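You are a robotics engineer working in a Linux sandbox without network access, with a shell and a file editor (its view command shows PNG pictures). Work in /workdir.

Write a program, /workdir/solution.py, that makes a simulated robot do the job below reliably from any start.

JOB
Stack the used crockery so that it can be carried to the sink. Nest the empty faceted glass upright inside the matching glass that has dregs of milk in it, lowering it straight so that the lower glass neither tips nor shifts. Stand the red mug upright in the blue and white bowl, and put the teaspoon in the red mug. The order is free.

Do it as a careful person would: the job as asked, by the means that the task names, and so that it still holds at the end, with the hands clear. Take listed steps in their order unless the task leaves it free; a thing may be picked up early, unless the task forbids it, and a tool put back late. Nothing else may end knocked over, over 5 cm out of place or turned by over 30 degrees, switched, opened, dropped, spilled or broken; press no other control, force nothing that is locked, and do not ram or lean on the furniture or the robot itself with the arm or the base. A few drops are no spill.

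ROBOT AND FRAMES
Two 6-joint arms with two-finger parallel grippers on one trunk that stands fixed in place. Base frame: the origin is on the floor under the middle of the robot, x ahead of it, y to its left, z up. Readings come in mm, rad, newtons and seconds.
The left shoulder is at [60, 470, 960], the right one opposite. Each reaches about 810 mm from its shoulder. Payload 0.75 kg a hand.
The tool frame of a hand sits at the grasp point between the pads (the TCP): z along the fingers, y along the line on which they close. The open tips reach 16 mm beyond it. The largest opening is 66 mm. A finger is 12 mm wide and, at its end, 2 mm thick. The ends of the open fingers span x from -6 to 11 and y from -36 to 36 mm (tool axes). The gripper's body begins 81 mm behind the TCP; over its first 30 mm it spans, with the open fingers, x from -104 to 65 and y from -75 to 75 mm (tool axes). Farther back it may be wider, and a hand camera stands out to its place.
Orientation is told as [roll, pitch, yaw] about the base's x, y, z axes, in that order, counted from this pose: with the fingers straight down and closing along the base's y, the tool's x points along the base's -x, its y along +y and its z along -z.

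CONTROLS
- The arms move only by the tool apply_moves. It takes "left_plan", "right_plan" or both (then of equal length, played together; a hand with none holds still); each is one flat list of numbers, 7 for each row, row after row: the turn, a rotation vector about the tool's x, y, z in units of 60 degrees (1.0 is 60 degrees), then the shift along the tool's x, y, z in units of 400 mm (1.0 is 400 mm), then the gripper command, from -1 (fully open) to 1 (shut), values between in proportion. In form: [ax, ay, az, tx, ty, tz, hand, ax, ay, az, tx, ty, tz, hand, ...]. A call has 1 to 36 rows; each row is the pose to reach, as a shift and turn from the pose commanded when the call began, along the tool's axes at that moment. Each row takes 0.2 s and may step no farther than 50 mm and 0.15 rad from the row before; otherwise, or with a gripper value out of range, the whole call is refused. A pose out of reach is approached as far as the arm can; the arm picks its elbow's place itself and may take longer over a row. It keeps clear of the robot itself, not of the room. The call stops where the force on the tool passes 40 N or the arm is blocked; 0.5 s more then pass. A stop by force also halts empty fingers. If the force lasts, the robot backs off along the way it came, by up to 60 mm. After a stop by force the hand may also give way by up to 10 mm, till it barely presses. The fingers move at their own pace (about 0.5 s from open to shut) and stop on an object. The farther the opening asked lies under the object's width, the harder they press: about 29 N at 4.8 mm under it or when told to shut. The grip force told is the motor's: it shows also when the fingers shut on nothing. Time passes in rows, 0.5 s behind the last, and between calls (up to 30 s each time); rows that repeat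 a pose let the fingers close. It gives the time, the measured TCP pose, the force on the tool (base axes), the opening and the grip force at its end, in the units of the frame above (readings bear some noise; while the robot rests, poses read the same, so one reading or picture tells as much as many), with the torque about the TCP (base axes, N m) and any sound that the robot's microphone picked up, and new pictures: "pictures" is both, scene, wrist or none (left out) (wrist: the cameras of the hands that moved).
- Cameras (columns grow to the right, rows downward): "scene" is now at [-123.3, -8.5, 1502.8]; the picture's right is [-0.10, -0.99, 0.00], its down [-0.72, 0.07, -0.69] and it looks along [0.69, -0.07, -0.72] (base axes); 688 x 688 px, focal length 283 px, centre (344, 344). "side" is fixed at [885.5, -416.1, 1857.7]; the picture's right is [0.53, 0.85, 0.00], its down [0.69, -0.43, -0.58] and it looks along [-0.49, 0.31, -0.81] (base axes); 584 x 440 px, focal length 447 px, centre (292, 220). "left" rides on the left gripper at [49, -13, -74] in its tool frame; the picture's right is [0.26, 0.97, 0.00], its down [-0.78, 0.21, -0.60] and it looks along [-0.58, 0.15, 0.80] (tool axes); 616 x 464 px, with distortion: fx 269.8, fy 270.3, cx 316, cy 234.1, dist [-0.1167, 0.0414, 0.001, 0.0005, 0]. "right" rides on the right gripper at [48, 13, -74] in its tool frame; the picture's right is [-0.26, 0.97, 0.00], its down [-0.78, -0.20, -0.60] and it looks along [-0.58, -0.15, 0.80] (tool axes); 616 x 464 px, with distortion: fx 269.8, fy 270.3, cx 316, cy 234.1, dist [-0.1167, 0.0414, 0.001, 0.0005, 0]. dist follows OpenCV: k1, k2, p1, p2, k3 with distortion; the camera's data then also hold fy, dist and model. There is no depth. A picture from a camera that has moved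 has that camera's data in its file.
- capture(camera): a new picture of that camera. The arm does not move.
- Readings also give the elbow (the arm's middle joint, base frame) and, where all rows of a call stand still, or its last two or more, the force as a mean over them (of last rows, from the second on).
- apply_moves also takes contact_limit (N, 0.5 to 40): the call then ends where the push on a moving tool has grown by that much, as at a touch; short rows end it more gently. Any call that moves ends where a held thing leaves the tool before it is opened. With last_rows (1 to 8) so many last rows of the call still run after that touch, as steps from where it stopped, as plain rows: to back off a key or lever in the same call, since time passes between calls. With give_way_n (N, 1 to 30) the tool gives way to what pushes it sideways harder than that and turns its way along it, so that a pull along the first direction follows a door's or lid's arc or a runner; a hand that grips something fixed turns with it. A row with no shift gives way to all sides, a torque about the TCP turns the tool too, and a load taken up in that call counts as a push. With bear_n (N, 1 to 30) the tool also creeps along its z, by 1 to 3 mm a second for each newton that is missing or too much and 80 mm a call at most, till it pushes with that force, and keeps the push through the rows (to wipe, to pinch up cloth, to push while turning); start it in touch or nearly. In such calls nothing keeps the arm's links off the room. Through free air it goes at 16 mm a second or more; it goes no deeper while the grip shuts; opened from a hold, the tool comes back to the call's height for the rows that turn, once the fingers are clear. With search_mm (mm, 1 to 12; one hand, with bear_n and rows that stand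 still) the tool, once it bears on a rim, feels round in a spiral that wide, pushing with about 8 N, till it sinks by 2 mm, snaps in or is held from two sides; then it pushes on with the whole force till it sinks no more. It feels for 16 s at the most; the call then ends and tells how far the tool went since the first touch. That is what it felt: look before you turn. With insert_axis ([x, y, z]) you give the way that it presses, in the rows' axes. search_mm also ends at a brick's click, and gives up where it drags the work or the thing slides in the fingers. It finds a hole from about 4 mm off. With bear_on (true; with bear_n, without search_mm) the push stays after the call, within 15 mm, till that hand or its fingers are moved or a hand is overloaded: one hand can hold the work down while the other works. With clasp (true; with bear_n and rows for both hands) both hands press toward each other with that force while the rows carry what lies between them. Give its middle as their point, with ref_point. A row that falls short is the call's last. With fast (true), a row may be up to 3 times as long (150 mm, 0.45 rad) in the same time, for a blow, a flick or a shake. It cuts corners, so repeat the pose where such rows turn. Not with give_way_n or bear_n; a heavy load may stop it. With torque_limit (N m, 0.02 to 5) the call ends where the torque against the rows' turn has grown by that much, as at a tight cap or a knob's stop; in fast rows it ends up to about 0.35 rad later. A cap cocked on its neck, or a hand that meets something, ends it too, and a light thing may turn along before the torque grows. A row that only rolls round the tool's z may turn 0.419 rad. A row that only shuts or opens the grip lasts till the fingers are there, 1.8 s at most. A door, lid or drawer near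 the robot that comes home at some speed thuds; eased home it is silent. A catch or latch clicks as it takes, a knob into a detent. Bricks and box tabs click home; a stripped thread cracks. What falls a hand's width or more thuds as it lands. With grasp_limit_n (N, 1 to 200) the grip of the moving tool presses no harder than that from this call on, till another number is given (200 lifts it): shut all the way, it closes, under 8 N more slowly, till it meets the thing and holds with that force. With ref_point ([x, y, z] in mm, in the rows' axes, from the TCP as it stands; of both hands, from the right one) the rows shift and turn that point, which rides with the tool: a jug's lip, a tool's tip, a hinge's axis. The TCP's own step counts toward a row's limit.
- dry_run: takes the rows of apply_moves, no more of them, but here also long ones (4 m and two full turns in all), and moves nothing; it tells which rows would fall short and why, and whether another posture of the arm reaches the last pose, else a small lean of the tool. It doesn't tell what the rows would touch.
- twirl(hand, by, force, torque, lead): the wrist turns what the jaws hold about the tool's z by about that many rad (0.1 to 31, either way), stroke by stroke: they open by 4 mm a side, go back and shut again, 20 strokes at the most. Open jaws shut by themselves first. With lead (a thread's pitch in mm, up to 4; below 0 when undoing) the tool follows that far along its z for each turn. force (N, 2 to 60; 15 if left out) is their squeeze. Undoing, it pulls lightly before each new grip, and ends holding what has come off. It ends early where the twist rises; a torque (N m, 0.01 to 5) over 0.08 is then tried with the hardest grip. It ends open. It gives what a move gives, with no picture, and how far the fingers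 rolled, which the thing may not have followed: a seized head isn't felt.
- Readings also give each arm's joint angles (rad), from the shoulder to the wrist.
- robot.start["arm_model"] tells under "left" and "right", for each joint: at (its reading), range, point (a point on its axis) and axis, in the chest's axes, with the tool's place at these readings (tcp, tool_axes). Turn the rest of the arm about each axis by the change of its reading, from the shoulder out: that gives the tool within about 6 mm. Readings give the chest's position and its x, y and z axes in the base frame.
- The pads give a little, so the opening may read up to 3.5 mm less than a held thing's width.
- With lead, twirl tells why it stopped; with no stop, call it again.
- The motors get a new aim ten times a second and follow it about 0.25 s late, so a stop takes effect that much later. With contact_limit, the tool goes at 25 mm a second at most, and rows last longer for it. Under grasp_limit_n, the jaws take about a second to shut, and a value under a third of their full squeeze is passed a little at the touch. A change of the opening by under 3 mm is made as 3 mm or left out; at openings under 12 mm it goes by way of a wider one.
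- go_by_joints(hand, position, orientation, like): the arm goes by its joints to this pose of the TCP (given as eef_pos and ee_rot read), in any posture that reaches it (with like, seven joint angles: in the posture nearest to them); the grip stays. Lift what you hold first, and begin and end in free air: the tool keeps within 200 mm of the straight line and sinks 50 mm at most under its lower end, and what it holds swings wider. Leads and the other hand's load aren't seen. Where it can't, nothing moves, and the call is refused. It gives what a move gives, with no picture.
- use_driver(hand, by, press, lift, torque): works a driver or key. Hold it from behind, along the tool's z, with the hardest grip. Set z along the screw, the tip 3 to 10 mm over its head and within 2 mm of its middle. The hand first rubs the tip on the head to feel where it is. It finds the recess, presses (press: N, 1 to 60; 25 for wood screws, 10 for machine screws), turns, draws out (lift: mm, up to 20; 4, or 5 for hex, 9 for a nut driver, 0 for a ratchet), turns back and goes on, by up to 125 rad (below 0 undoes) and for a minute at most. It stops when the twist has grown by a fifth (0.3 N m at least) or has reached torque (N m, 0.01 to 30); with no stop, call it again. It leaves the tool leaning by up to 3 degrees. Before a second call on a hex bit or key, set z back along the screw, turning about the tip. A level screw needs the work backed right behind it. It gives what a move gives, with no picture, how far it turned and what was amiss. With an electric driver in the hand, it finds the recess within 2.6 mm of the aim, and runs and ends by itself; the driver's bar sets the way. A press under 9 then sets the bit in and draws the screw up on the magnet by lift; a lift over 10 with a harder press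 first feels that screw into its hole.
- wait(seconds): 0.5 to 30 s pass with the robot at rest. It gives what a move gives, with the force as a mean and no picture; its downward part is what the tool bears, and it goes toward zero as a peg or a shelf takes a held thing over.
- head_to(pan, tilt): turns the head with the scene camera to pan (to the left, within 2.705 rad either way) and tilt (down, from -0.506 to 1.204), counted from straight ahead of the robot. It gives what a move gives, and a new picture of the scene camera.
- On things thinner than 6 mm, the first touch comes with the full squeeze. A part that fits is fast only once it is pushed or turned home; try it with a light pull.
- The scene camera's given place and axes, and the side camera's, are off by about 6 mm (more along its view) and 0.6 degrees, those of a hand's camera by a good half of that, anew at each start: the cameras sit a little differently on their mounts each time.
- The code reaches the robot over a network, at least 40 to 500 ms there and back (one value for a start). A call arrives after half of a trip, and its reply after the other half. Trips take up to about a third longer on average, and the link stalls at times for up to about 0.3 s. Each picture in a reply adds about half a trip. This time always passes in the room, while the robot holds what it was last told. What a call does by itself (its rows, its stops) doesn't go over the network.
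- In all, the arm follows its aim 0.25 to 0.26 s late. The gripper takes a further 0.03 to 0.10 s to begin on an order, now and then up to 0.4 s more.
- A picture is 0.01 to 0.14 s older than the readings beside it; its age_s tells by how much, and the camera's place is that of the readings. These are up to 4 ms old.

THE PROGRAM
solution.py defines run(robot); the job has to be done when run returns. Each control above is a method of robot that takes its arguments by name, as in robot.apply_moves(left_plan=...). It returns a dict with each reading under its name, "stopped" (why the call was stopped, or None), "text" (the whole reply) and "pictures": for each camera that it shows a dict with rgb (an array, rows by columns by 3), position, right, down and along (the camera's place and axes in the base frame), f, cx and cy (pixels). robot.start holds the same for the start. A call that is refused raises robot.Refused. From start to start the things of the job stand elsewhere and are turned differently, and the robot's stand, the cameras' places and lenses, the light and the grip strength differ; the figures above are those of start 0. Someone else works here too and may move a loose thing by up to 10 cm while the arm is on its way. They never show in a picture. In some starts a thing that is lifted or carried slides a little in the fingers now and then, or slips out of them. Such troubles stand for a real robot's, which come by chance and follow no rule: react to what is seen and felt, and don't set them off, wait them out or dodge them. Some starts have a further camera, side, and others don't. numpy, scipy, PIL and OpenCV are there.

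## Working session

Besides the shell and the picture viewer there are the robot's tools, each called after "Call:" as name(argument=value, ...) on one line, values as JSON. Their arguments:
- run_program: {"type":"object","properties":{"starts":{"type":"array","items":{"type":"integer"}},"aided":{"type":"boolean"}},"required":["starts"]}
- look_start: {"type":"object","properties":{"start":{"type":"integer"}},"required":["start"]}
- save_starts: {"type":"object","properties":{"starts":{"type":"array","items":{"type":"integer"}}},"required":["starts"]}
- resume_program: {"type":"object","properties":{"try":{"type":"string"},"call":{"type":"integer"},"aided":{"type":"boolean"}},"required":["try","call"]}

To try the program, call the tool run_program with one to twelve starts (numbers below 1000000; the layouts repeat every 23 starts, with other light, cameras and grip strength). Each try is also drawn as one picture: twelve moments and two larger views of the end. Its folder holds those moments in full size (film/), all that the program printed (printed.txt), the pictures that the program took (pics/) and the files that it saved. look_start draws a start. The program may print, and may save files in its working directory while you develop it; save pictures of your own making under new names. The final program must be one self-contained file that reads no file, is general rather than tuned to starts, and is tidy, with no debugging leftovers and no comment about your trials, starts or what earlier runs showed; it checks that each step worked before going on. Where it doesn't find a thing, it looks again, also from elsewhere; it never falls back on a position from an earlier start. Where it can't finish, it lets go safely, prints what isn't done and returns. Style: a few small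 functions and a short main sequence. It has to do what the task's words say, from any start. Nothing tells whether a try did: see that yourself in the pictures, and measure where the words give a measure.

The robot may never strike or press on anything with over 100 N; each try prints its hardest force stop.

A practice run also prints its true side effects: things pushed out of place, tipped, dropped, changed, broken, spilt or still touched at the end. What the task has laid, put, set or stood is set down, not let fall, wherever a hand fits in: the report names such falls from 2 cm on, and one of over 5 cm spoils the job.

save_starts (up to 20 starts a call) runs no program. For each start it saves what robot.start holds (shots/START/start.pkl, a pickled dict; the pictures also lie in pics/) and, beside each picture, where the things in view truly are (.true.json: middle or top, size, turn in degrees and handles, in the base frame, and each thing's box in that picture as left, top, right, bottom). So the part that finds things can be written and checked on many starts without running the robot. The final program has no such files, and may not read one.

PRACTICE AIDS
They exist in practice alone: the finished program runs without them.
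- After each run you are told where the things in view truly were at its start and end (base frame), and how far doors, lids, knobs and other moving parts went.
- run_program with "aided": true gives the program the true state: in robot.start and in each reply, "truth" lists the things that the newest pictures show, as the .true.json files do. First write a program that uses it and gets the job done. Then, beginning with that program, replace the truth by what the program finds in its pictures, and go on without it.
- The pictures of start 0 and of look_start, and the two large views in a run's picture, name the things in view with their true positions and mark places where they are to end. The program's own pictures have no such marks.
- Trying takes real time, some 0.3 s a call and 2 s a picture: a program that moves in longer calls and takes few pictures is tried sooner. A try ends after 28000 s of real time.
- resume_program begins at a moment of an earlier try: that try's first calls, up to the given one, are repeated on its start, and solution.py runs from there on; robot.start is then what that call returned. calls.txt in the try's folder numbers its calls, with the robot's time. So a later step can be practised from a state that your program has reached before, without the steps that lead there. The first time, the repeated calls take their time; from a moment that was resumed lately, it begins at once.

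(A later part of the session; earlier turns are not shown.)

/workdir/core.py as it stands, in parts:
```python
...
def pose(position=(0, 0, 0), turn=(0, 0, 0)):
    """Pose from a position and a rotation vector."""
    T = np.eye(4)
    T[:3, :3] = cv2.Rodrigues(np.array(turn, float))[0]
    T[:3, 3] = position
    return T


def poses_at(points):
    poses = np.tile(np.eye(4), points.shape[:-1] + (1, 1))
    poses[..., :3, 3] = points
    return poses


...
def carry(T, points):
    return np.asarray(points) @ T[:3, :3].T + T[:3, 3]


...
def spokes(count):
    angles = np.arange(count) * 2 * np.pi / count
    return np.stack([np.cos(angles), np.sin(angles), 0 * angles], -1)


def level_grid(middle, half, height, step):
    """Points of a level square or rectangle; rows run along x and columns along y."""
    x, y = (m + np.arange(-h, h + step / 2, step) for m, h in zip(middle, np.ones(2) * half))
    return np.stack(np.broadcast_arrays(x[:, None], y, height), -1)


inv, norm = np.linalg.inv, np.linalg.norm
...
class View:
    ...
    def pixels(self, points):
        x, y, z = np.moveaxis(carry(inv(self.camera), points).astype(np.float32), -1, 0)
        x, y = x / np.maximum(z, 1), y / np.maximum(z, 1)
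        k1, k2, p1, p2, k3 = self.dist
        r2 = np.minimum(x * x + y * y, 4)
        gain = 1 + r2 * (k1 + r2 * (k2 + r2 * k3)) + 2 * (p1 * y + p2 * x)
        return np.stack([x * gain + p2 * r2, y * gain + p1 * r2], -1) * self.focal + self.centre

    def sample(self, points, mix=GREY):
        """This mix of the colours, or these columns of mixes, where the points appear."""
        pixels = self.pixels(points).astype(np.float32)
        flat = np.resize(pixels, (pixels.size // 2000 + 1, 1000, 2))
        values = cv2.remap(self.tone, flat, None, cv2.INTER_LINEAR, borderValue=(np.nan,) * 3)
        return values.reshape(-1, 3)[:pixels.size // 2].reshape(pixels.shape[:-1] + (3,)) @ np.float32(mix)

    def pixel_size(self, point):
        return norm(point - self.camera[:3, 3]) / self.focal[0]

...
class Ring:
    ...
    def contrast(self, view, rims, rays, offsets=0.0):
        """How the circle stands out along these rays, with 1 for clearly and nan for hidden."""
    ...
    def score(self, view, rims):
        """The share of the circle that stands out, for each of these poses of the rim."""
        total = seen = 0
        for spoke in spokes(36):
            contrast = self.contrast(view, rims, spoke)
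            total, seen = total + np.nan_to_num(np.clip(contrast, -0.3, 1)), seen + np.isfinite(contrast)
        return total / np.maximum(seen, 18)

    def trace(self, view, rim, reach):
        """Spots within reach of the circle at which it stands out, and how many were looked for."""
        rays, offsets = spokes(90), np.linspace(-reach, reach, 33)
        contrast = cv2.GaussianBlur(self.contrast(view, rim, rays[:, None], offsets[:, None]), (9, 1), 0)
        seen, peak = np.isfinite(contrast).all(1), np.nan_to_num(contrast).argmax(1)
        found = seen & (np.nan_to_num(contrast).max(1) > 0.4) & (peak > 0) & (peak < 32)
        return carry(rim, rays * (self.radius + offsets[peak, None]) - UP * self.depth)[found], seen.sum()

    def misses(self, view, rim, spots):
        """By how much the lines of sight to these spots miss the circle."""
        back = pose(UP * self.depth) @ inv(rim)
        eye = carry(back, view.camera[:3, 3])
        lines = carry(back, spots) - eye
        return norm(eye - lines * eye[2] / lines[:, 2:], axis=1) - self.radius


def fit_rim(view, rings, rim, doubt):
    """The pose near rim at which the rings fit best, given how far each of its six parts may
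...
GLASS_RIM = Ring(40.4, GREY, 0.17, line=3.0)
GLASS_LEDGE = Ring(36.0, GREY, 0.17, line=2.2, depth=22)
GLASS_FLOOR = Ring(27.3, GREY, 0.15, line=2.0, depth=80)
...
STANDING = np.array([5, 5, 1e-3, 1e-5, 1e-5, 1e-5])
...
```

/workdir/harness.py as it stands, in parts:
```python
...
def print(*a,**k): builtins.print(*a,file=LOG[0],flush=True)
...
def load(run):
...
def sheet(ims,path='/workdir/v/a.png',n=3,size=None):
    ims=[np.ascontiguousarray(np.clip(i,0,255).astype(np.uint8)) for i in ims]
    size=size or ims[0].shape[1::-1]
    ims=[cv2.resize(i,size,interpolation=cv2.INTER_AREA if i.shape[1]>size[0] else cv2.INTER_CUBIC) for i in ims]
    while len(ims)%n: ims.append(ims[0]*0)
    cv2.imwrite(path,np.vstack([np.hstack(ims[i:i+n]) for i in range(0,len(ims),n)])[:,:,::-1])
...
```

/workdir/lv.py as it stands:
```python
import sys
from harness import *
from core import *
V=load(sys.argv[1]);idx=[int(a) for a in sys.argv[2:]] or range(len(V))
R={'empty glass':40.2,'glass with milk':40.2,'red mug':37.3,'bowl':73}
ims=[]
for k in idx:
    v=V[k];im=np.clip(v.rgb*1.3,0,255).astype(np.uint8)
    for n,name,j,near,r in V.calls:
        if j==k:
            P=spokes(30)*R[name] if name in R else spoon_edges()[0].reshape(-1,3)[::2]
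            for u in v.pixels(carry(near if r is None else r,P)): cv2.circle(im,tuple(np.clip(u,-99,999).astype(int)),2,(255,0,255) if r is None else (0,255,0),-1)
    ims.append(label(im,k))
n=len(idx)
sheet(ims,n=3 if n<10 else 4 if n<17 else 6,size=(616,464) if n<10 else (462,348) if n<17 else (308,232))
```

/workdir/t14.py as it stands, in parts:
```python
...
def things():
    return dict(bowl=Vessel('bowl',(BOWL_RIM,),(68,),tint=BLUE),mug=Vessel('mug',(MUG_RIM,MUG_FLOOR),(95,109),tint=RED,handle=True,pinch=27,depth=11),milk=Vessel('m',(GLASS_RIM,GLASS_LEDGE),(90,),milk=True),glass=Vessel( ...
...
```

Call:
run_program(starts=[65,1,15,7,69,71,72,73,74,75,76,77], aided=true)

```text
start 65: the program ran to its end; ended at 386 s after 225 calls; force stops 0; side effects: none; picture: runs/016_start65/film.png
truly, at the start (base frame, mm): faceted glass middle [481.0, -97.0, 965.0], turned 87.0 degrees; faceted glass middle [542.0, -288.0, 965.0], turned 174.0 degrees; mug middle [540.0, 36.0, 967.0], turned 36.0 degrees; cereal bowl middle [503.0, 323.0, 954.0], turned -169.0 degrees; teaspoon middle [436.0, 160.0, 927.0], turned 173.0 degrees
truly, at the end (base frame, mm): faceted glass middle [542.0, -287.0, 992.0], turned 72.0 degrees; faceted glass middle [542.0, -287.0, 965.0], turned 175.0 degrees; mug middle [517.0, 328.0, 980.0], turned 26.0 degrees; cereal bowl middle [505.0, 322.0, 954.0], turned -169.0 degrees; teaspoon middle [508.0, 336.0, 1000.0], turned -120.0 degrees; black probe middle [645.0, 478.0, 926.0], turned -90.0 degrees
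truly, parts that move: tool drawer slides from 0 (shut) to 420 (open) mm: 0 at the start, 0 to 0 on the way, 0 at the end
c104 Trouble: the red mug is not between the fingers.

start 1: the program ran to its end; ended at 1296 s after 514 calls; force stops 0; side effects: bistro glass tipped; picture: runs/016_start1/film.png
truly, at the start (base frame, mm): faceted glass middle [385.0, -42.0, 965.0], turned 0.0 degrees; faceted glass middle [464.0, -300.0, 965.0], turned -175.0 degrees; mug middle [415.0, 207.0, 967.0], turned -90.0 degrees; cereal bowl middle [304.0, 398.0, 954.0], turned 148.0 degrees; teaspoon middle [267.0, 196.0, 927.0], turned -129.0 degrees; hob screw middle [536.0, -500.0, 923.0], turned -87.0 degrees; hob screw middle [540.0, -410.0, 928.0], turned -90.0 degrees; hob screw middle [562.0, -468.0, 923.0], turned 47.0 degrees; insulating tape middle [550.0, -630.0, 929.0], turned -90.0 degrees; spanner middle [525.0, 160.0, 924.0], turned -107.0 degrees; blanking cap middle [570.0, -280.0, 944.0], turned -90.0 degrees; gas union middle [570.0, -280.0, 935.0], turned -90.0 degrees; spanner middle [545.0, 315.0, 923.0], turned -42.0 degrees; tool drawer middle [465.0, -431.0, 774.0], slid to 0.0 (shut 0.0, open 420.0); hob screw middle [654.0, -430.0, 932.0], turned -90.0 degrees; screw dish middle [670.0, -430.0, 933.0], turned -90.0 degrees
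truly, at the end (base frame, mm): faceted glass middle [277.0, -196.0, 956.0], turned 63.0 degrees; faceted glass middle [464.0, -300.0, 965.0], turned -175.0 degrees; mug middle [304.0, 384.0, 979.0], turned -91.0 degrees; cereal bowl middle [304.0, 398.0, 954.0], turned 148.0 degrees; teaspoon middle [351.0, 339.0, 927.0], turned -116.0 degrees; black probe middle [495.0, 528.0, 926.0], turned -90.0 degrees; red probe middle [520.0, 528.0, 926.0], turned -90.0 degrees; hob screw middle [536.0, -500.0, 923.0], turned -87.0 degrees; hob screw middle [540.0, -410.0, 928.0], turned -90.0 degrees; hob screw middle [562.0, -468.0, 923.0], turned 47.0 degrees; plug fuse middle [569.0, 505.0, 923.0], turned -82.0 degrees; spanner middle [545.0, 315.0, 923.0], turned -42.0 degrees; insulating tape middle [550.0, -630.0, 929.0], turned -90.0 degrees; red test lead middle [558.0, 645.0, 923.0]; black test lead middle [534.0, 685.0, 923.0]; plug fuse middle [614.0, 530.0, 923.0], turned -82.0 degrees
truly, parts that move: tool drawer slides from 0 (shut) to 420 (open) mm: 0 at the start, 0 to 0 on the way, 0 at the end; multimeter dial turns from -90 (shut) to 90 (open) degrees: 0 at the start, 0 to 0 on the way, 0 at the end
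c43 Trouble: the empty glass is not between the fingers.
c90 Trouble: the empty glass is nowhere to be seen.
c134 Trouble: the empty glass is nowhere to be seen.
c178 Trouble: the empty glass is nowhere to be seen.
c222 Trouble: the empty glass is nowhere to be seen.
c266 Trouble: the empty glass is nowhere to be seen.
c310 Trouble: the empty glass is nowhere to be seen.
c310 Not done: the empty glass is not in the glass with milk.
c391 Trouble: the teaspoon is not between the fingers.
c424 Trouble: the teaspoon is not between the fingers.
c469 Trouble: the teaspoon is nowhere to be seen.
c477 Trouble: no hand can take the teaspoon where it stands.
c489 Trouble: no hand can take the teaspoon where it stands.
c501 Trouble: no hand can take the teaspoon where it stands.
c513 Trouble: no hand can take the teaspoon where it stands.
c513 Not done: the teaspoon is not in the red mug.

start 15: the program ran to its end; ended at 1010 s after 466 calls; force stops 0; side effects: none; picture: runs/016_start15/film.png
truly, at the start (base frame, mm): faceted glass middle [516.0, -256.0, 965.0], turned 123.0 degrees; faceted glass middle [606.0, -401.0, 965.0], turned 119.0 degrees; mug middle [556.0, 6.0, 967.0], turned 103.0 degrees; cereal bowl middle [455.0, 296.0, 954.0], turned -22.0 degrees; teaspoon middle [438.0, 85.0, 927.0], turned 98.0 degrees; black probe middle [645.0, 377.0, 926.0], turned -90.0 degrees; red probe middle [670.0, 377.0, 926.0], turned -90.0 degrees
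truly, at the end (base frame, mm): faceted glass middle [607.0, -401.0, 999.0], turned 30.0 degrees; faceted glass middle [607.0, -401.0, 965.0], turned 121.0 degrees; mug middle [456.0, 307.0, 980.0], turned 81.0 degrees; cereal bowl middle [454.0, 294.0, 954.0], turned -19.0 degrees; teaspoon middle [476.0, 290.0, 1007.0], turned -171.0 degrees; black probe middle [645.0, 377.0, 926.0], turned -90.0 degrees
truly, parts that move: multimeter dial turns from -90 (shut) to 90 (open) degrees: 0 at the start, 0 to 0 on the way, 0 at the end; tool drawer slides from 0 (shut) to 420 (open) mm: 0 at the start, 0 to 0 on the way, 0 at the end
c53 Trouble: the empty glass does not come to rest where it should.
c92 Trouble: the empty glass is not between the fingers.
c187 Trouble: the glass with milk is nowhere to be seen.
c227 Trouble: the glass with milk is nowhere to be seen.
c267 Trouble: the glass with milk is nowhere to be seen.
c307 Trouble: the glass with milk is nowhere to be seen.
c307 Not done: the empty glass is not in the glass with milk.

start 7: the program ran to its end; ended at 609 s after 297 calls; force stops 0; side effects: none; picture: runs/016_start7/film.png
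truly, at the start (base frame, mm): faceted glass middle [548.0, -246.0, 965.0], turned -18.0 degrees; faceted glass middle [448.0, -396.0, 965.0], turned -158.0 degrees; mug middle [567.0, 11.0, 967.0], turned 72.0 degrees; cereal bowl middle [475.0, 251.0, 954.0], turned -109.0 degrees; teaspoon middle [440.0, -92.0, 927.0], turned -110.0 degrees; black probe middle [645.0, 377.0, 926.0], turned -90.0 degrees; red probe middle [670.0, 377.0, 926.0], turned -90.0 degrees
truly, at the end (base frame, mm): faceted glass middle [448.0, -396.0, 992.0], turned -4.0 degrees; faceted glass middle [448.0, -396.0, 965.0], turned -158.0 degrees; mug middle [484.0, 260.0, 980.0], turned 51.0 degrees; cereal bowl middle [475.0, 251.0, 954.0], turned -109.0 degrees; teaspoon middle [493.0, 254.0, 1004.0], turned -156.0 degrees; black probe middle [645.0, 377.0, 926.0], turned -90.0 degrees
truly, parts that move: multimeter dial turns from -90 (shut) to 90 (open) degrees: 0 at the start, 0 to 0 on the way, 0 at the end; tool drawer slides from 0 (shut) to 420 (open) mm: 0 at the start, 0 to 0 on the way, 0 at the end; crockery door turns from 0 (shut) to 100 (open) degrees: 0 at the start, 0 to 0 on the way, 0 at the end
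c28 Trouble: the empty glass is no longer where it was.
c126 Trouble: the red mug keeps sliding in the fingers.

start 69: the program ran to its end; ended at 996 s after 391 calls; force stops 0; side effects: teaspoon was dropped, not set down; picture: runs/016_start69/film.png
truly, at the start (base frame, mm): faceted glass middle [527.0, -132.0, 965.0], turned 124.0 degrees; faceted glass middle [541.0, -402.0, 965.0], turned -56.0 degrees; mug middle [542.0, 7.0, 967.0], turned 81.0 degrees; cereal bowl middle [455.0, 228.0, 954.0], turned 135.0 degrees; teaspoon middle [418.0, 30.0, 927.0], turned 98.0 degrees; black probe middle [645.0, 377.0, 926.0], turned -90.0 degrees; red probe middle [670.0, 377.0, 926.0], turned -90.0 degrees; cross-head screwdriver middle [650.0, -220.0, 934.0], turned 86.0 degrees
truly, at the end (base frame, mm): faceted glass middle [541.0, -402.0, 992.0], turned 124.0 degrees; faceted glass middle [541.0, -402.0, 965.0], turned -56.0 degrees; mug middle [453.0, 242.0, 979.0], turned 94.0 degrees; cereal bowl middle [454.0, 228.0, 954.0], turned 134.0 degrees; teaspoon middle [235.0, 25.0, 54.0], turned -160.0 degrees; black probe middle [645.0, 377.0, 926.0], turned -90.0 degrees
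truly, parts that move: multimeter dial turns from -90 (shut) to 90 (open) degrees: 0 at the start, 0 to 0 on the way, 0 at the end; tool drawer slides from 0 (shut) to 420 (open) mm: 0 at the start, 0 to 0 on the way, 0 at the end; crockery door turns from 0 (shut) to 100 (open) degrees: 0 at the start, 0 to 0 on the way, 0 at the end
c28 Trouble: the empty glass is no longer where it was.
c214 Trouble: the teaspoon does not show in the hand.
c252 Trouble: the teaspoon is not between the fingers.
c290 Trouble: the teaspoon is nowhere to be seen.
c322 Trouble: the teaspoon is nowhere to be seen.
c356 Trouble: the teaspoon is nowhere to be seen.
c390 Trouble: the teaspoon is nowhere to be seen.
c390 Not done: the teaspoon is not in the red mug.

start 71: the program ran to its end; ended at 357 s after 187 calls; force stops 0; side effects: none; picture: runs/016_start71/film.png
truly, at the start (base frame, mm): faceted glass middle [485.0, -198.0, 965.0], turned -20.0 degrees; faceted glass middle [435.0, -442.0, 965.0], turned 76.0 degrees; mug middle [422.0, 134.0, 967.0], turned 160.0 degrees; cereal bowl middle [436.0, 358.0, 954.0], turned -169.0 degrees; teaspoon middle [409.0, -57.0, 927.0], turned -55.0 degrees; black probe middle [645.0, 428.0, 926.0], turned -90.0 degrees; red probe middle [670.0, 428.0, 926.0], turned -90.0 degrees
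truly, at the end (base frame, mm): faceted glass middle [435.0, -442.0, 992.0], turned -53.0 degrees; faceted glass middle [435.0, -442.0, 965.0], turned 76.0 degrees; mug middle [424.0, 356.0, 980.0], turned -168.0 degrees; cereal bowl middle [436.0, 358.0, 954.0], turned -169.0 degrees; teaspoon middle [438.0, 342.0, 1003.0], turned 88.0 degrees; black probe middle [645.0, 428.0, 926.0], turned -90.0 degrees
truly, parts that move: multimeter dial turns from -90 (shut) to 90 (open) degrees: 0 at the start, 0 to 0 on the way, 0 at the end; tool drawer slides from 0 (shut) to 420 (open) mm: 0 at the start, 0 to 0 on the way, 0 at the end; crockery door turns from 0 (shut) to 100 (open) degrees: 0 at the start, 0 to 0 on the way, 0 at the end
c27 Trouble: the empty glass is no longer where it was.

start 72: the program ran to its end; ended at 1281 s after 477 calls; force stops 0; side effects: none; picture: runs/016_start72/film.png
truly, at the start (base frame, mm): faceted glass middle [425.0, -44.0, 965.0], turned -174.0 degrees; faceted glass middle [463.0, -277.0, 965.0], turned 10.0 degrees; mug middle [488.0, 83.0, 967.0], turned -18.0 degrees; cereal bowl middle [440.0, 404.0, 954.0], turned 142.0 degrees; teaspoon middle [371.0, 220.0, 927.0], turned 178.0 degrees; hob screw middle [636.0, -500.0, 923.0], turned -87.0 degrees; hob screw middle [640.0, -410.0, 928.0], turned -90.0 degrees; hob screw middle [662.0, -468.0, 923.0], turned 47.0 degrees; spanner middle [625.0, 160.0, 924.0], turned -107.0 degrees; insulating tape middle [650.0, -630.0, 929.0], turned -90.0 degrees
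truly, at the end (base frame, mm): faceted glass middle [425.0, -44.0, 965.0], turned -174.0 degrees; faceted glass middle [463.0, -277.0, 965.0], turned 10.0 degrees; mug middle [454.0, 405.0, 979.0], turned 2.0 degrees; cereal bowl middle [440.0, 404.0, 954.0], turned 143.0 degrees; teaspoon middle [454.0, 419.0, 1004.0], turned -132.0 degrees; black probe middle [595.0, 528.0, 926.0], turned -90.0 degrees; red probe middle [620.0, 528.0, 926.0], turned -90.0 degrees; hob screw middle [636.0, -500.0, 923.0], turned -87.0 degrees; hob screw middle [640.0, -410.0, 928.0], turned -90.0 degrees; hob screw middle [662.0, -468.0, 923.0], turned 47.0 degrees
truly, parts that move: tool drawer slides from 0 (shut) to 420 (open) mm: 0 at the start, 0 to 0 on the way, 0 at the end; multimeter dial turns from -90 (shut) to 90 (open) degrees: 0 at the start, 0 to 0 on the way, 0 at the end
c59 Trouble: the empty glass is nowhere to be seen.
c103 Trouble: the empty glass is nowhere to be seen.
c147 Trouble: the empty glass is nowhere to be seen.
c191 Trouble: the empty glass is nowhere to be seen.
c235 Trouble: the empty glass is nowhere to be seen.
c279 Trouble: the empty glass is nowhere to be seen.
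c323 Trouble: the empty glass is nowhere to be seen.
c323 Not done: the empty glass is not in the glass with milk.
c411 Trouble: the teaspoon does not come to rest where it should.

start 73: the program ran to its end; ended at 299 s after 173 calls; force stops 0; side effects: none; picture: runs/016_start73/film.png
truly, at the start (base frame, mm): faceted glass middle [348.0, -135.0, 965.0], turned -56.0 degrees; faceted glass middle [443.0, -378.0, 965.0], turned 24.0 degrees; mug middle [399.0, 5.0, 967.0], turned -72.0 degrees; cereal bowl middle [403.0, 349.0, 954.0], turned 119.0 degrees; teaspoon middle [298.0, 128.0, 927.0], turned -99.0 degrees; hob screw middle [590.0, -460.0, 928.0], turned -90.0 degrees; hob screw middle [586.0, -550.0, 923.0], turned -87.0 degrees; hob screw middle [612.0, -518.0, 923.0], turned 47.0 degrees; blanking cap middle [620.0, -330.0, 944.0], turned -90.0 degrees; gas union middle [620.0, -330.0, 935.0], turned -90.0 degrees; spanner middle [575.0, 110.0, 924.0], turned -107.0 degrees; insulating tape middle [600.0, -680.0, 929.0], turned -90.0 degrees; tool drawer middle [515.0, -481.0, 774.0], slid to 0.0 (shut 0.0, open 420.0); cross-head screwdriver middle [550.0, -120.0, 934.0], turned 86.0 degrees
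truly, at the end (base frame, mm): faceted glass middle [443.0, -378.0, 997.0], turned -99.0 degrees; faceted glass middle [443.0, -378.0, 965.0], turned 24.0 degrees; mug middle [410.0, 338.0, 981.0], turned -54.0 degrees; cereal bowl middle [404.0, 349.0, 954.0], turned 119.0 degrees; teaspoon middle [420.0, 351.0, 1004.0], turned -177.0 degrees; black probe middle [545.0, 478.0, 926.0], turned -90.0 degrees; red probe middle [570.0, 478.0, 926.0], turned -90.0 degrees; hob screw middle [590.0, -460.0, 928.0], turned -90.0 degrees; hob screw middle [586.0, -550.0, 923.0], turned -87.0 degrees; plug fuse middle [619.0, 455.0, 923.0], turned -82.0 degrees; hob screw middle [612.0, -518.0, 923.0], turned 47.0 degrees; black test lead middle [584.0, 635.0, 923.0]; red test lead middle [608.0, 595.0, 923.0]; blanking cap middle [620.0, -330.0, 944.0], turned -90.0 degrees; gas union middle [620.0, -330.0, 935.0], turned -90.0 degrees; spanner middle [595.0, 265.0, 923.0], turned -42.0 degrees
truly, parts that move: tool drawer slides from 0 (shut) to 420 (open) mm: 0 at the start, 0 to 0 on the way, 0 at the end

start 74: the program ran to its end; ended at 314 s after 181 calls; force stops 0; side effects: none; picture: runs/016_start74/film.png
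truly, at the start (base frame, mm): faceted glass middle [475.0, -188.0, 965.0], turned 166.0 degrees; faceted glass middle [446.0, -304.0, 965.0], turned 71.0 degrees; mug middle [538.0, 89.0, 967.0], turned -84.0 degrees; cereal bowl middle [467.0, 345.0, 954.0], turned 121.0 degrees; teaspoon middle [409.0, 88.0, 927.0], turned -105.0 degrees; black probe middle [645.0, 478.0, 926.0], turned -90.0 degrees; red probe middle [670.0, 478.0, 926.0], turned -90.0 degrees
truly, at the end (base frame, mm): faceted glass middle [445.0, -304.0, 997.0], turned 167.0 degrees; faceted glass middle [445.0, -304.0, 965.0], turned 71.0 degrees; mug middle [470.0, 332.0, 980.0], turned -82.0 degrees; cereal bowl middle [468.0, 345.0, 954.0], turned 121.0 degrees; teaspoon middle [490.0, 351.0, 1004.0], turned -175.0 degrees; black probe middle [645.0, 478.0, 926.0], turned -90.0 degrees
truly, parts that move: tool drawer slides from 0 (shut) to 420 (open) mm: 0 at the start, 0 to 0 on the way, 0 at the end

start 75: the program ran to its end; ended at 546 s after 249 calls; force stops 0; side effects: none; picture: runs/016_start75/film.png
truly, at the start (base frame, mm): faceted glass middle [423.0, -198.0, 965.0], turned -37.0 degrees; faceted glass middle [426.0, -442.0, 965.0], turned -19.0 degrees; mug middle [470.0, 80.0, 967.0], turned -60.0 degrees; cereal bowl middle [412.0, 274.0, 954.0], turned -21.0 degrees; teaspoon middle [380.0, 80.0, 927.0], turned -90.0 degrees; black probe middle [595.0, 428.0, 926.0], turned -90.0 degrees; red probe middle [620.0, 428.0, 926.0], turned -90.0 degrees; hob screw middle [640.0, -510.0, 928.0], turned -90.0 degrees; black test lead middle [634.0, 585.0, 923.0]; hob screw middle [636.0, -600.0, 923.0], turned -87.0 degrees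; red test lead middle [658.0, 545.0, 923.0]; blanking cap middle [670.0, -380.0, 944.0], turned -90.0 degrees; hob screw middle [662.0, -568.0, 923.0], turned 47.0 degrees; plug fuse middle [669.0, 405.0, 923.0], turned -82.0 degrees; gas union middle [670.0, -380.0, 935.0], turned -90.0 degrees; cross-head screwdriver middle [600.0, -170.0, 934.0], turned 86.0 degrees
truly, at the end (base frame, mm): faceted glass middle [426.0, -442.0, 999.0], turned -82.0 degrees; faceted glass middle [426.0, -442.0, 965.0], turned -19.0 degrees; mug middle [425.0, 262.0, 980.0], turned -57.0 degrees; cereal bowl middle [418.0, 272.0, 954.0], turned -23.0 degrees; teaspoon middle [409.0, 257.0, 1002.0], turned 69.0 degrees; black probe middle [595.0, 428.0, 926.0], turned -90.0 degrees; red probe middle [620.0, 428.0, 926.0], turned -90.0 degrees; hob screw middle [640.0, -510.0, 928.0], turned -90.0 degrees; black test lead middle [634.0, 585.0, 923.0]; hob screw middle [636.0, -600.0, 923.0], turned -87.0 degrees; red test lead middle [658.0, 545.0, 923.0]
truly, parts that move: multimeter dial turns from -90 (shut) to 90 (open) degrees: 0 at the start, 0 to 0 on the way, 0 at the end; tool drawer slides from 0 (shut) to 420 (open) mm: 0 at the start, 0 to 0 on the way, 0 at the end
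c113 Trouble: the red mug does not come to rest where it should.
c138 Trouble: the red mug is no longer where it was.

start 76: the program ran to its end; ended at 409 s after 227 calls; force stops 0; side effects: none; picture: runs/016_start76/film.png
truly, at the start (base frame, mm): faceted glass middle [548.0, -246.0, 965.0], turned -18.0 degrees; faceted glass middle [448.0, -396.0, 965.0], turned -158.0 degrees; mug middle [567.0, 11.0, 967.0], turned 72.0 degrees; cereal bowl middle [475.0, 251.0, 954.0], turned -109.0 degrees; teaspoon middle [440.0, -92.0, 927.0], turned -110.0 degrees; black probe middle [645.0, 377.0, 926.0], turned -90.0 degrees; red probe middle [670.0, 377.0, 926.0], turned -90.0 degrees; cross-head screwdriver middle [650.0, -220.0, 934.0], turned 86.0 degrees
truly, at the end (base frame, mm): faceted glass middle [449.0, -396.0, 996.0], turned -24.0 degrees; faceted glass middle [448.0, -396.0, 965.0], turned -157.0 degrees; mug middle [484.0, 260.0, 980.0], turned 53.0 degrees; cereal bowl middle [475.0, 250.0, 954.0], turned -108.0 degrees; teaspoon middle [492.0, 252.0, 1004.0], turned -165.0 degrees; black probe middle [645.0, 377.0, 926.0], turned -90.0 degrees
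truly, parts that move: multimeter dial turns from -90 (shut) to 90 (open) degrees: 0 at the start, 0 to 0 on the way, 0 at the end; tool drawer slides from 0 (shut) to 420 (open) mm: 0 at the start, 0 to 0 on the way, 0 at the end; crockery door turns from 0 (shut) to 100 (open) degrees: 0 at the start, 0 to 0 on the way, 0 at the end

start 77: the program ran to its end; ended at 340 s after 183 calls; force stops 0; side effects: none; picture: runs/016_start77/film.png
truly, at the start (base frame, mm): faceted glass middle [453.0, -233.0, 965.0], turned -76.0 degrees; faceted glass middle [468.0, -487.0, 965.0], turned -104.0 degrees; mug middle [411.0, -49.0, 967.0], turned -92.0 degrees; cereal bowl middle [406.0, 284.0, 954.0], turned 156.0 degrees; teaspoon middle [290.0, 63.0, 927.0], turned -82.0 degrees; black probe middle [545.0, 378.0, 926.0], turned -90.0 degrees; red probe middle [570.0, 378.0, 926.0], turned -90.0 degrees; cross-head screwdriver middle [550.0, -220.0, 934.0], turned 86.0 degrees; black test lead middle [584.0, 535.0, 923.0]; red test lead middle [608.0, 495.0, 923.0]; plug fuse middle [619.0, 355.0, 923.0], turned -82.0 degrees; pliers middle [621.0, -202.0, 928.0], turned -81.0 degrees; spanner middle [575.0, 10.0, 924.0], turned -107.0 degrees; plug fuse middle [664.0, 380.0, 923.0], turned -82.0 degrees
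truly, at the end (base frame, mm): faceted glass middle [468.0, -487.0, 998.0], turned -139.0 degrees; faceted glass middle [468.0, -487.0, 965.0], turned -104.0 degrees; mug middle [407.0, 271.0, 980.0], turned -87.0 degrees; cereal bowl middle [406.0, 284.0, 954.0], turned 156.0 degrees; teaspoon middle [419.0, 305.0, 1003.0], turned -132.0 degrees; black probe middle [545.0, 378.0, 926.0], turned -90.0 degrees; red probe middle [570.0, 378.0, 926.0], turned -90.0 degrees; black test lead middle [584.0, 535.0, 923.0]; blanking cap middle [620.0, -430.0, 944.0], turned -90.0 degrees; cross-head screwdriver middle [550.0, -220.0, 934.0], turned 86.0 degrees; red test lead middle [608.0, 495.0, 923.0]; gas union middle [620.0, -430.0, 935.0], turned -90.0 degrees; hob screw middle [586.0, -650.0, 923.0], turned -87.0 degrees; hob screw middle [612.0, -618.0, 923.0], turned 47.0 degrees; plug fuse middle [619.0, 355.0, 923.0], turned -82.0 degrees
truly, parts that move: multimeter dial turns from -90 (shut) to 90 (open) degrees: 0 at the start, 0 to 0 on the way, 0 at the end; tool drawer slides from 0 (shut) to 420 (open) mm: 0 at the start, 0 to 0 on the way, 0 at the end
```

```bash
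cd /workdir; head -40 runs/016_start72/log.txt | cut -c1-220
```

```text
overview bowl [array([442., 397.]), array([442., 399.]), array([444., 397.])]
overview red mug [array([473.,  83.]), array([518., -55.]), array([ 514., -112.])]
overview glass with milk [array([ 461., -278.]), array([426., -46.]), array([577., 107.])]
overview empty glass [array([426., -46.]), array([ 461., -278.]), array([ 393., -240.])]
overview teaspoon [array([376., 220.]), array([338., 274.]), array([488., 145.])]
calib left 3 [ 1.1  0.6 -1.  -2.3  0.4  0.3] [-3.5  1.5 -0.2]
calib right 3 [-0.5  0.1  0.2  1.2 -0.1 -5.1] [ 1.8 -0.8  1.2]
 v6 c18 glass with milk: a=0.67 [ 461.3 -277.2 1010. ] yaw 0 tilt 0.0 d [-0.3 -0.  -0. ] | err [-1.7 -0.2 -0. ] true yaw 10.0 tilt 0
 v7 c20 glass with milk: a=0.71 [ 459.1 -276.3 1010. ] yaw -0 tilt 0.0 d [-2.2  0.8 -0. ] | err [-3.9  0.7 -0. ] true yaw 10.0 tilt 0
  located glass with milk [ 459.1 -276.3 1010. ] yaw -0 tilt 0.0 | err [-3.9  0.7 -0. ] true yaw 10.0 tilt 0
  IS_IN v7 empty glass False 0.4 [ 426.   -46.2 1010. ] yaw 0 tilt 0.0 False
 v8 c22 empty glass: a=0.31 None  | err [-3.  -3.2  0. ] true yaw -174.0 tilt 0
 v8 c22 empty glass: a=0.17 None  | err [-16.5 -91.7   0. ] true yaw -174.0 tilt 0
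 v8 c22 empty glass: a=0.16 None  | err [ 40.5 -76.7   0. ] true yaw -174.0 tilt 0
overview empty glass [array([426., -46.]), array([ 461., -278.]), array([519., 578.])]
 v9 c26 empty glass: a=0.29 None  | err [-1.5 -3.2  0. ] true yaw -174.0 tilt 0
 v9 c26 empty glass: a=0.22 None  | err [-72.   -4.7   0. ] true yaw -174.0 tilt 0
 v9 c26 empty glass: a=0.14 None  | err [ 37.5 -72.2   0. ] true yaw -174.0 tilt 0
 v10 c28 empty glass: a=0.68 [ 460.5 -277.9 1010. ] yaw 0 tilt 0.0 d [ 0.4 -0.8 -0. ] | err [-2.5 -0.9 -0. ] true yaw 10.0 tilt 0
 v10 c28 empty glass: a=0.22 None  | err [-62.9 -52.6   0. ] true yaw 10.0 tilt 0
 v10 c28 empty glass: a=0.19 None  | err [-73.4  20.9   0. ] true yaw 10.0 tilt 0
 v11 c31 empty glass: a=0.21 None  | err [ 76.5 550.3   0. ] true yaw -174.0 tilt 0
 v11 c31 empty glass: a=0.19 None  | err [151.5 683.8   0. ] true yaw -174.0 tilt 0
 v11 c31 empty glass: a=0.14 None  | err [217.5 730.3   0. ] true yaw -174.0 tilt 0
 v12 c34 empty glass: a=0.07 None  | err [-140.5 -201.5    0. ] true yaw 10.0 tilt 0
 v12 c34 empty glass: a=0.24 None  | err [-190. -347.    0.] true yaw 10.0 tilt 0
 v12 c34 empty glass: a=0.08 None  | err [  62. -107.    0.] true yaw 10.0 tilt 0
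 v13 c36 empty glass: a=0.63 [ 460.1 -278.  1010. ] yaw -0 tilt 0.0 d [-0.4  0.5 -0. ] | err [-2.9 -1.  -0. ] true yaw 10.0 tilt 0
 v13 c36 empty glass: a=0.09 None  | err [-41.5 -51.    0. ] true yaw 10.0 tilt 0
 v13 c36 empty glass: a=0.09 None  | err [-119.5  -90.     0. ] true yaw 10.0 tilt 0
 v14 c38 empty glass: a=0.29 None  | err [-2.  -1.5  0. ] true yaw -174.0 tilt 0
 v14 c38 empty glass: a=0.13 None  | err [-81.5  10.5   0. ] true yaw -174.0 tilt 0
 v14 c38 empty glass: a=0.11 None  | err [ -48.5 -120.     0. ] true yaw -174.0 tilt 0
 v15 c40 empty glass: a=0.12 None  | err [-78.5 192.5   0. ] true yaw -174.0 tilt 0
 v15 c40 empty glass: a=0.09 None  | err [-116.  200.    0.] true yaw -174.0 tilt 0
 v15 c40 empty glass: a=0.06 None  | err [103.   72.5   0. ] true yaw -174.0 tilt 0
 v16 c43 empty glass: a=0.15 None  | err [-99.5 332.5   0. ] true yaw -174.0 tilt 0
 v16 c43 empty glass: a=0.24 None  | err [-48.5 331.    0. ] true yaw -174.0 tilt 0
 v16 c43 empty glass: a=0.11 None  | err [-65.  251.5   0. ] true yaw -174.0 tilt 0
 v17 c45 empty glass: a=0.20 None  | err [ 55.  652.5   0. ] true yaw -174.0 tilt 0
```

```bash
cd /workdir && python lv.py 016_start72 6 7 8 9 10 11
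```

```text
(no output)
```

View /workdir/v/a.png

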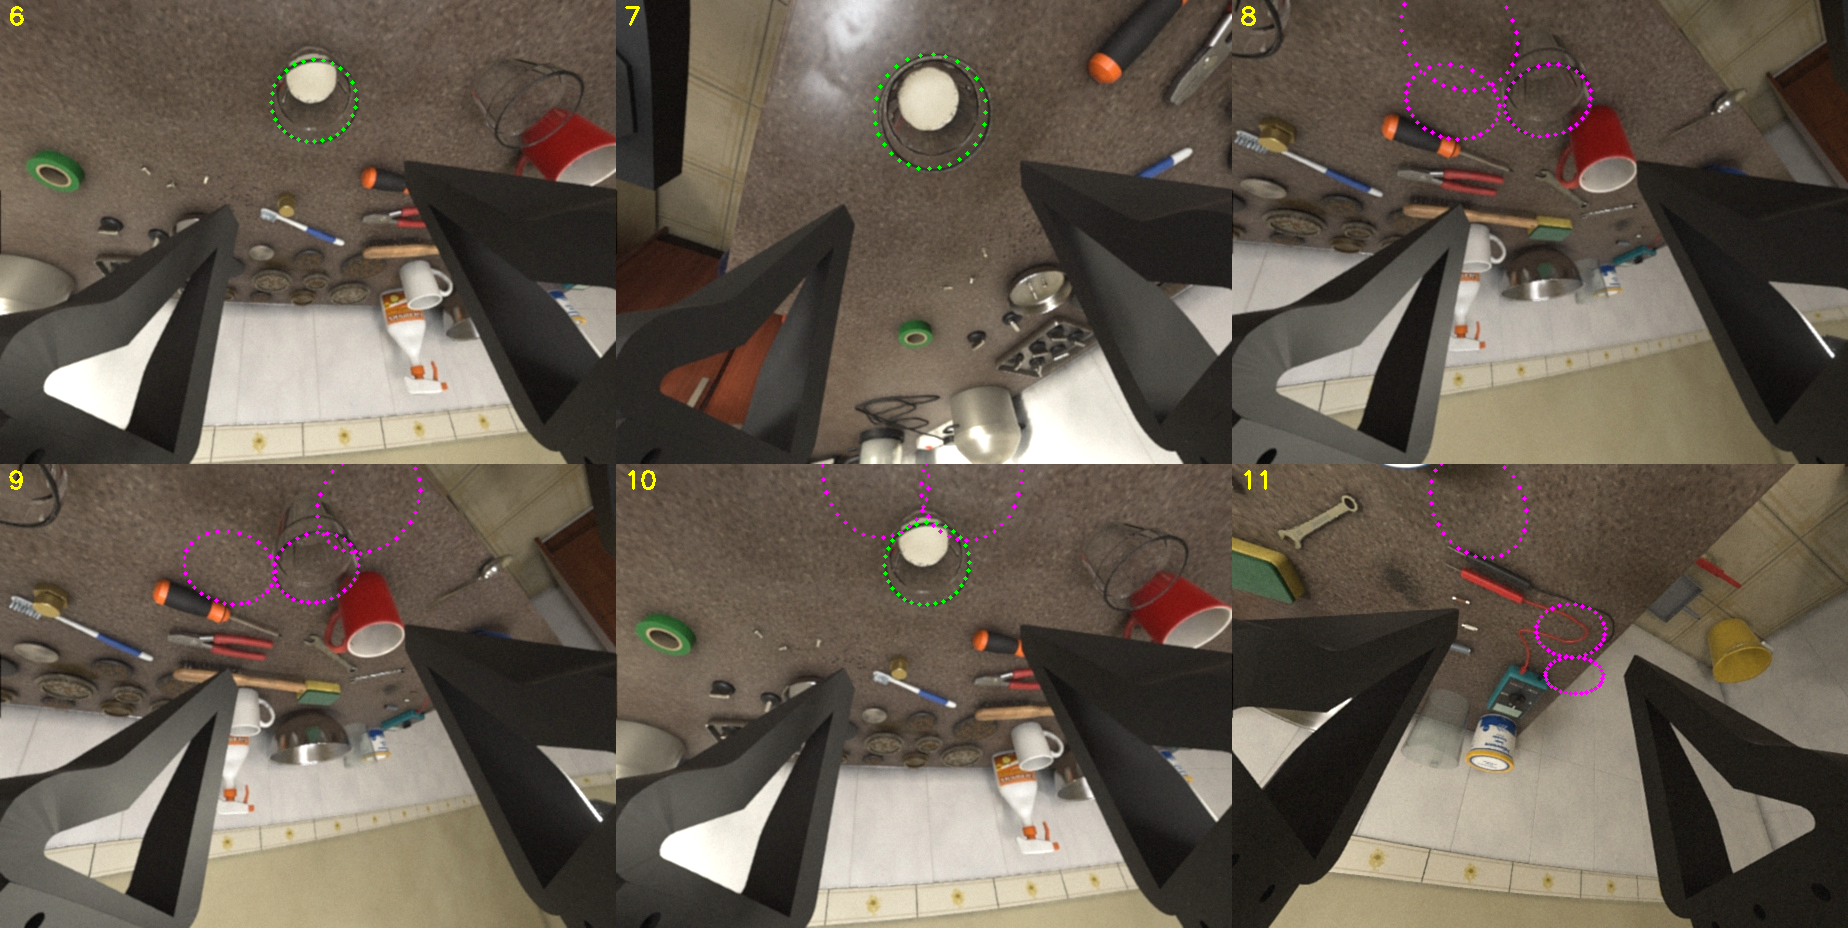

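```bash
cd /workdir && cat > t53.py <<'EOF'
from harness import *
from core import *
import sys
L=load('016_start72')
ims=[]
np.set_printoptions(precision=2)
for k,c in ((8,(423,-47.2,1010)),(9,(423.5,-47.2,1010)),(7,(459.1,-276.3,1010))):
    v=L[k];u=v.pixels(np.array(c)).astype(int)
    r=75
    ims.append(v.rgb[max(0,u[1]-r):max(0,u[1]-r)+2*r,u[0]-r:u[0]+r]*2.2)
    R=np.arange(26,50,1.)
    for rim in [pose(c)]:
        g=poses_at(level_grid(c,6,1010,.5)).reshape(-1,4,4);rim=g[GLASS_RIM.score(v,g).argmax()]
        print(k,rim[:3,3],[ring.score(v,rim) for ring in(GLASS_RIM,GLASS_LEDGE,GLASS_FLOOR)],v.pixel_size(rim[:3,3]))
        P=carry(rim,spokes(90)[:,None]*R[:,None]);s=v.sample(P);print(np.nanmedian(s-np.nanmedian(s,1,keepdims=True),0),np.exp(np.nanmedian(s))-10)
        print(GLASS_RIM.contrast(v,rim,spokes(30)))
sheet(ims,size=(600,600))
EOF
python t53.py
```

```text
8 [ 421.5  -47.7 1010. ] [np.float64(0.46470896402994794), np.float64(-0.05442457397778829), np.float64(-0.21220988697475857)] 1.010503845224569
[ 0.01  0.01  0.   -0.   -0.    0.    0.01  0.01  0.    0.02  0.02  0.   -0.02 -0.15 -0.29 -0.19 -0.04 -0.    0.01  0.    0.    0.01  0.02  0.01] 50.66487
[ 1.74  0.52 -0.54  0.03 -0.08 -0.81 -0.94 -0.86 -0.44 -0.34 -0.51 -0.39  1.23  2.34  2.1   2.21  0.33 -0.23  0.56  1.65  1.18  1.07  2.77  1.19 -0.7   1.24  1.43  1.22  1.94  1.53]
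9 [ 422.5  -47.7 1010. ] [np.float64(0.4831046528286404), np.float64(-0.05819391542010837), np.float64(-0.16747795210944283)] 1.022992915448751
[ 0.01  0.01  0.   -0.01 -0.    0.    0.01  0.01  0.01  0.01  0.03  0.02 -0.02 -0.14 -0.28 -0.21 -0.05 -0.01  0.    0.    0.    0.01  0.02  0.01] 58.24151
[ 1.47  0.49 -0.87 -0.26  0.3  -0.7  -0.43 -0.88 -0.92 -0.88 -0.86 -0.43  1.18  1.73  2.29  1.75  0.7   0.28  0.99  1.78  1.59  1.74  2.88  1.23 -0.08  1.31  0.94  0.93  1.54  1.59]
7 [ 460.1 -274.8 1010. ] [np.float64(0.5536959436204698), np.float64(0.250595145755344), np.float64(-0.21578494707743326)] 0.770335568177182
[-0.03 -0.04 -0.06 -0.11 -0.05 -0.03 -0.02 -0.04 -0.   -0.01 -0.02 -0.02  0.   -0.07 -0.1  -0.11 -0.02  0.04  0.05  0.03  0.03  0.03  0.04  0.05] 59.759743
[ 0.56  1.13  1.73  1.38  1.01  0.68  0.32 -0.67  0.18  0.36  1.28  1.98  0.99  0.77 -0.01  0.85  0.45 -1.12 -2.21 -2.86 -1.5   0.77  1.83  1.74  1.71  1.2   0.94  0.79  0.64  0.41]
```

View /workdir/v/a.png

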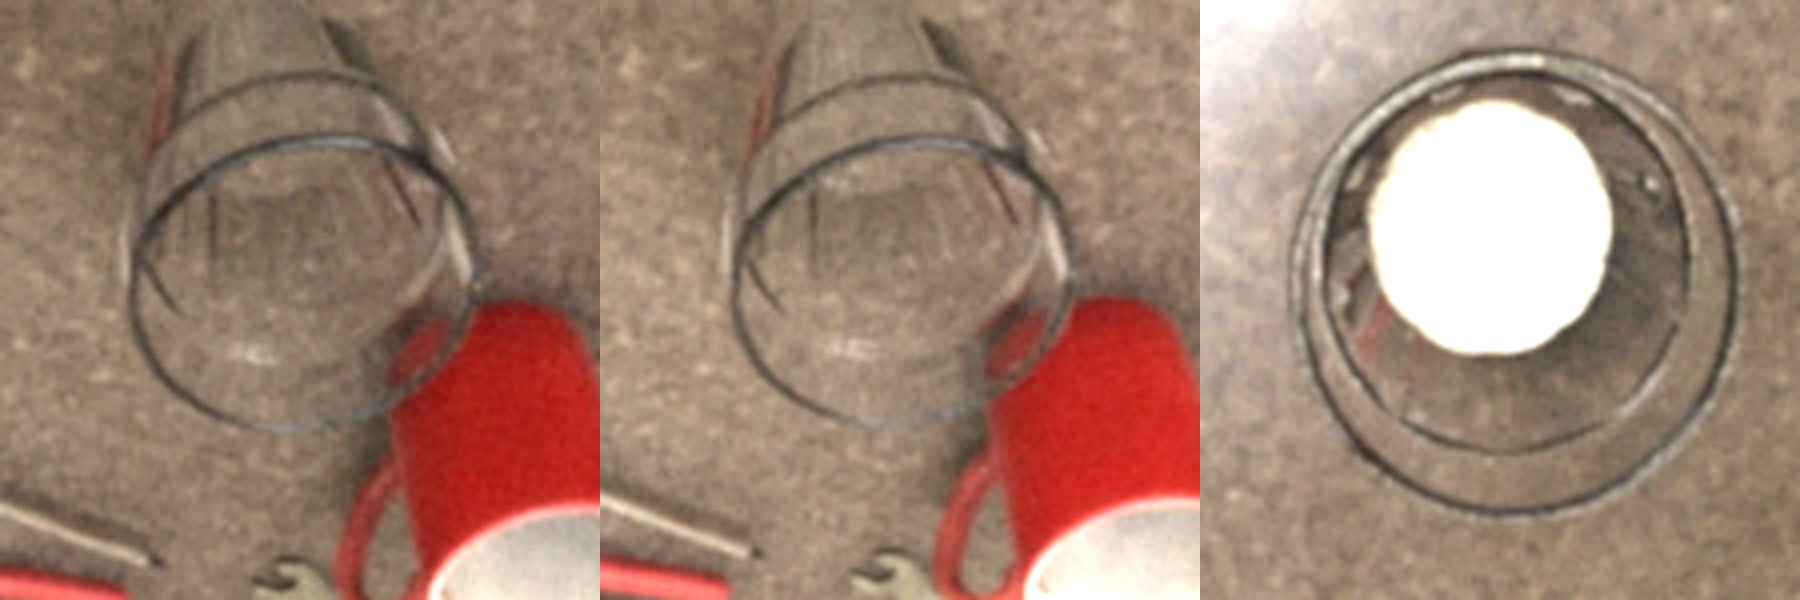

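```bash
cd /workdir && cat > t54.py <<'EOF'
import os;os.environ['OMP_NUM_THREADS']='1';os.environ['OPENBLAS_NUM_THREADS']='1'
import sys,glob
from harness import *
import core
from core import *
from t14 import things
from multiprocessing import Pool
np.set_printoptions(precision=2)
K=things();g=K['glass']
def shares(v,rim):
    noise=max(1.0,v.pixel_size(rim[:3,3]));o=[]
    for ring in g.rings:
        spots,n=ring.trace(v,rim,2*noise)
        o.append((abs(ring.misses(v,rim,spots))<1.5*noise).sum()/max(n,30))
    return o+[float(r.score(v,rim)) for r in g.rings]
def job(run):
    L=load(run);o=[];nf=0
    for c in L.calls:
        if c[0]!='measure' or 'glass' not in c[1]: continue
        v=L[c[2]];near=c[3]
        if c[2]>45: continue
        tr=[t for t in v.truth if t['name']=='faceted glass' and 'centre' in t and t['centre'][2]<970 and t['tilt']<5]
        nested=[t for t in v.truth if t['name']=='faceted glass' and 'centre' in t and t['centre'][2]>970]
        if nested: continue
        rims=poses_at(level_grid(near[:2,3],12,1010,1)).reshape(-1,4,4)
        rim=rims[g.ring.score(v,rims).argmax()]
        rim,a=fit_rim(v,g.rings[:2],rim,STANDING)
        d=min([norm(rim[:2,3]-t['centre'][:2]) for t in tr]+[999])
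        o.append((run,c[2],c[1][:5],d,a,*shares(v,rim),v.pixel_size(rim[:3,3]),float(np.exp(np.nanmedian(v.sample(carry(rim,spokes(30)*50))))-10)))
    return o
with Pool(2) as p: R=sum(p.map(job,[r.split('/')[1] for a in sys.argv[1:] for r in sorted(glob.glob(f'runs/{a}_*/log.pkl'))],1),[])
pickle.dump(R,open('t54.pkl','wb'))
T=[r for r in R if r[3]<14];F=[r for r in R if r[3]>=14]
print(len(T),len(F))
for r in sorted(T,key=lambda r:r[4])[:16]: print(*r[:3],np.array(r[3:]))
print()
for r in sorted(F,key=lambda r:-r[5])[:12]: print(*r[:3],np.array(r[3:]))
EOF
python t54.py 013 015 016
```

```text
314 321
015_start65 18 empty [11.35  0.27  0.36  0.2   0.14  0.2  -0.11 -0.09  1.08 80.25]
015_start56 14 empty [ 2.95  0.35  0.57  0.14  0.18  0.39 -0.06 -0.1   1.19 74.44]
013_start0 9 empty [ 5.32  0.39  0.63  0.2   0.27  0.46  0.03 -0.03  1.05 59.26]
016_start72 9 empty [ 4.15  0.4   0.64  0.17  0.17  0.45 -0.08 -0.16  1.02 60.13]
016_start72 8 empty [ 4.49  0.42  0.62  0.21  0.13  0.43 -0.04 -0.21  1.01 53.22]
016_start72 44 empty [ 2.37  0.42  0.62  0.21  0.14  0.44 -0.06 -0.18  1.02 60.82]
016_start72 26 empty [ 2.59  0.42  0.63  0.21  0.12  0.46 -0.03 -0.18  1.01 64.88]
016_start72 27 empty [ 1.93  0.43  0.64  0.19  0.12  0.46 -0.03 -0.18  1.02 61.42]
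016_start72 32 empty [ 2.48  0.43  0.64  0.22  0.17  0.54 -0.07 -0.18  1.14 58.64]
016_start72 45 empty [ 2.22  0.43  0.67  0.2   0.12  0.47 -0.   -0.21  1.03 62.83]
016_start72 38 empty [ 2.72  0.43  0.6   0.26  0.    0.46 -0.05  0.    0.95 52.64]
013_start0 8 empty [ 7.26  0.44  0.72  0.19  0.23  0.49  0.04 -0.09  1.06 58.74]
015_start56 9 empty [ 2.94  0.44  0.6   0.26  0.14  0.51  0.02 -0.17  1.02 71.95]
016_start72 20 empty [ 1.95  0.44  0.54  0.29  0.    0.45  0.08  0.    0.96 49.39]
013_start3 8 empty [ 2.62  0.44  0.69  0.21  0.28  0.56  0.04 -0.04  1.05 62.66]
015_start56 8 empty [ 2.01  0.44  0.63  0.27  0.12  0.48  0.03 -0.2   1.03 72.94]

015_start60 9 empty [14.05  0.68  0.88  0.48  0.24  0.76  0.24 -0.08  0.76 78.41]
015_start60 11 empty [15.11  0.88  0.84  0.93  0.06  0.88  0.82 -0.25  0.49 93.07]
015_start60 10 empty [14.74  0.87  0.79  0.97  0.03  0.78  0.84 -0.27  0.66 90.38]
015_start60 8 empty [14.59  0.49  0.73  0.26  0.11  0.64 -0.01 -0.19  1.05 81.83]
015_start63 8 empty [15.89  0.37  0.54  0.19  0.36  0.22 -0.   -0.05  0.99 79.61]
016_start72 37 empty [244.63   0.24   0.51   0.01   0.01   0.09  -0.17  -0.13   1.35  54.76]
016_start72 19 empty [244.55   0.22   0.51   0.     0.     0.1   -0.21  -0.12   1.36  60.03]
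015_start63 9 empty [16.    0.37  0.49  0.23  0.32  0.23 -0.03 -0.05  1.   74.1 ]
015_start63 13 empty [113.     0.25   0.42   0.13   0.06   0.08  -0.08  -0.07   1.3   87.1 ]
013_start1 16 empty [944.55   0.28   0.42   0.14   0.2    0.16  -0.08  -0.1    1.09  49.43]
016_start1 29 empty [504.1    0.3    0.41   0.2    0.12   0.21  -0.1   -0.15   1.24  51.72]
013_start1 30 empty [694.88   0.33   0.4    0.28   0.08   0.1   -0.17  -0.17   1.17  57.07]
```

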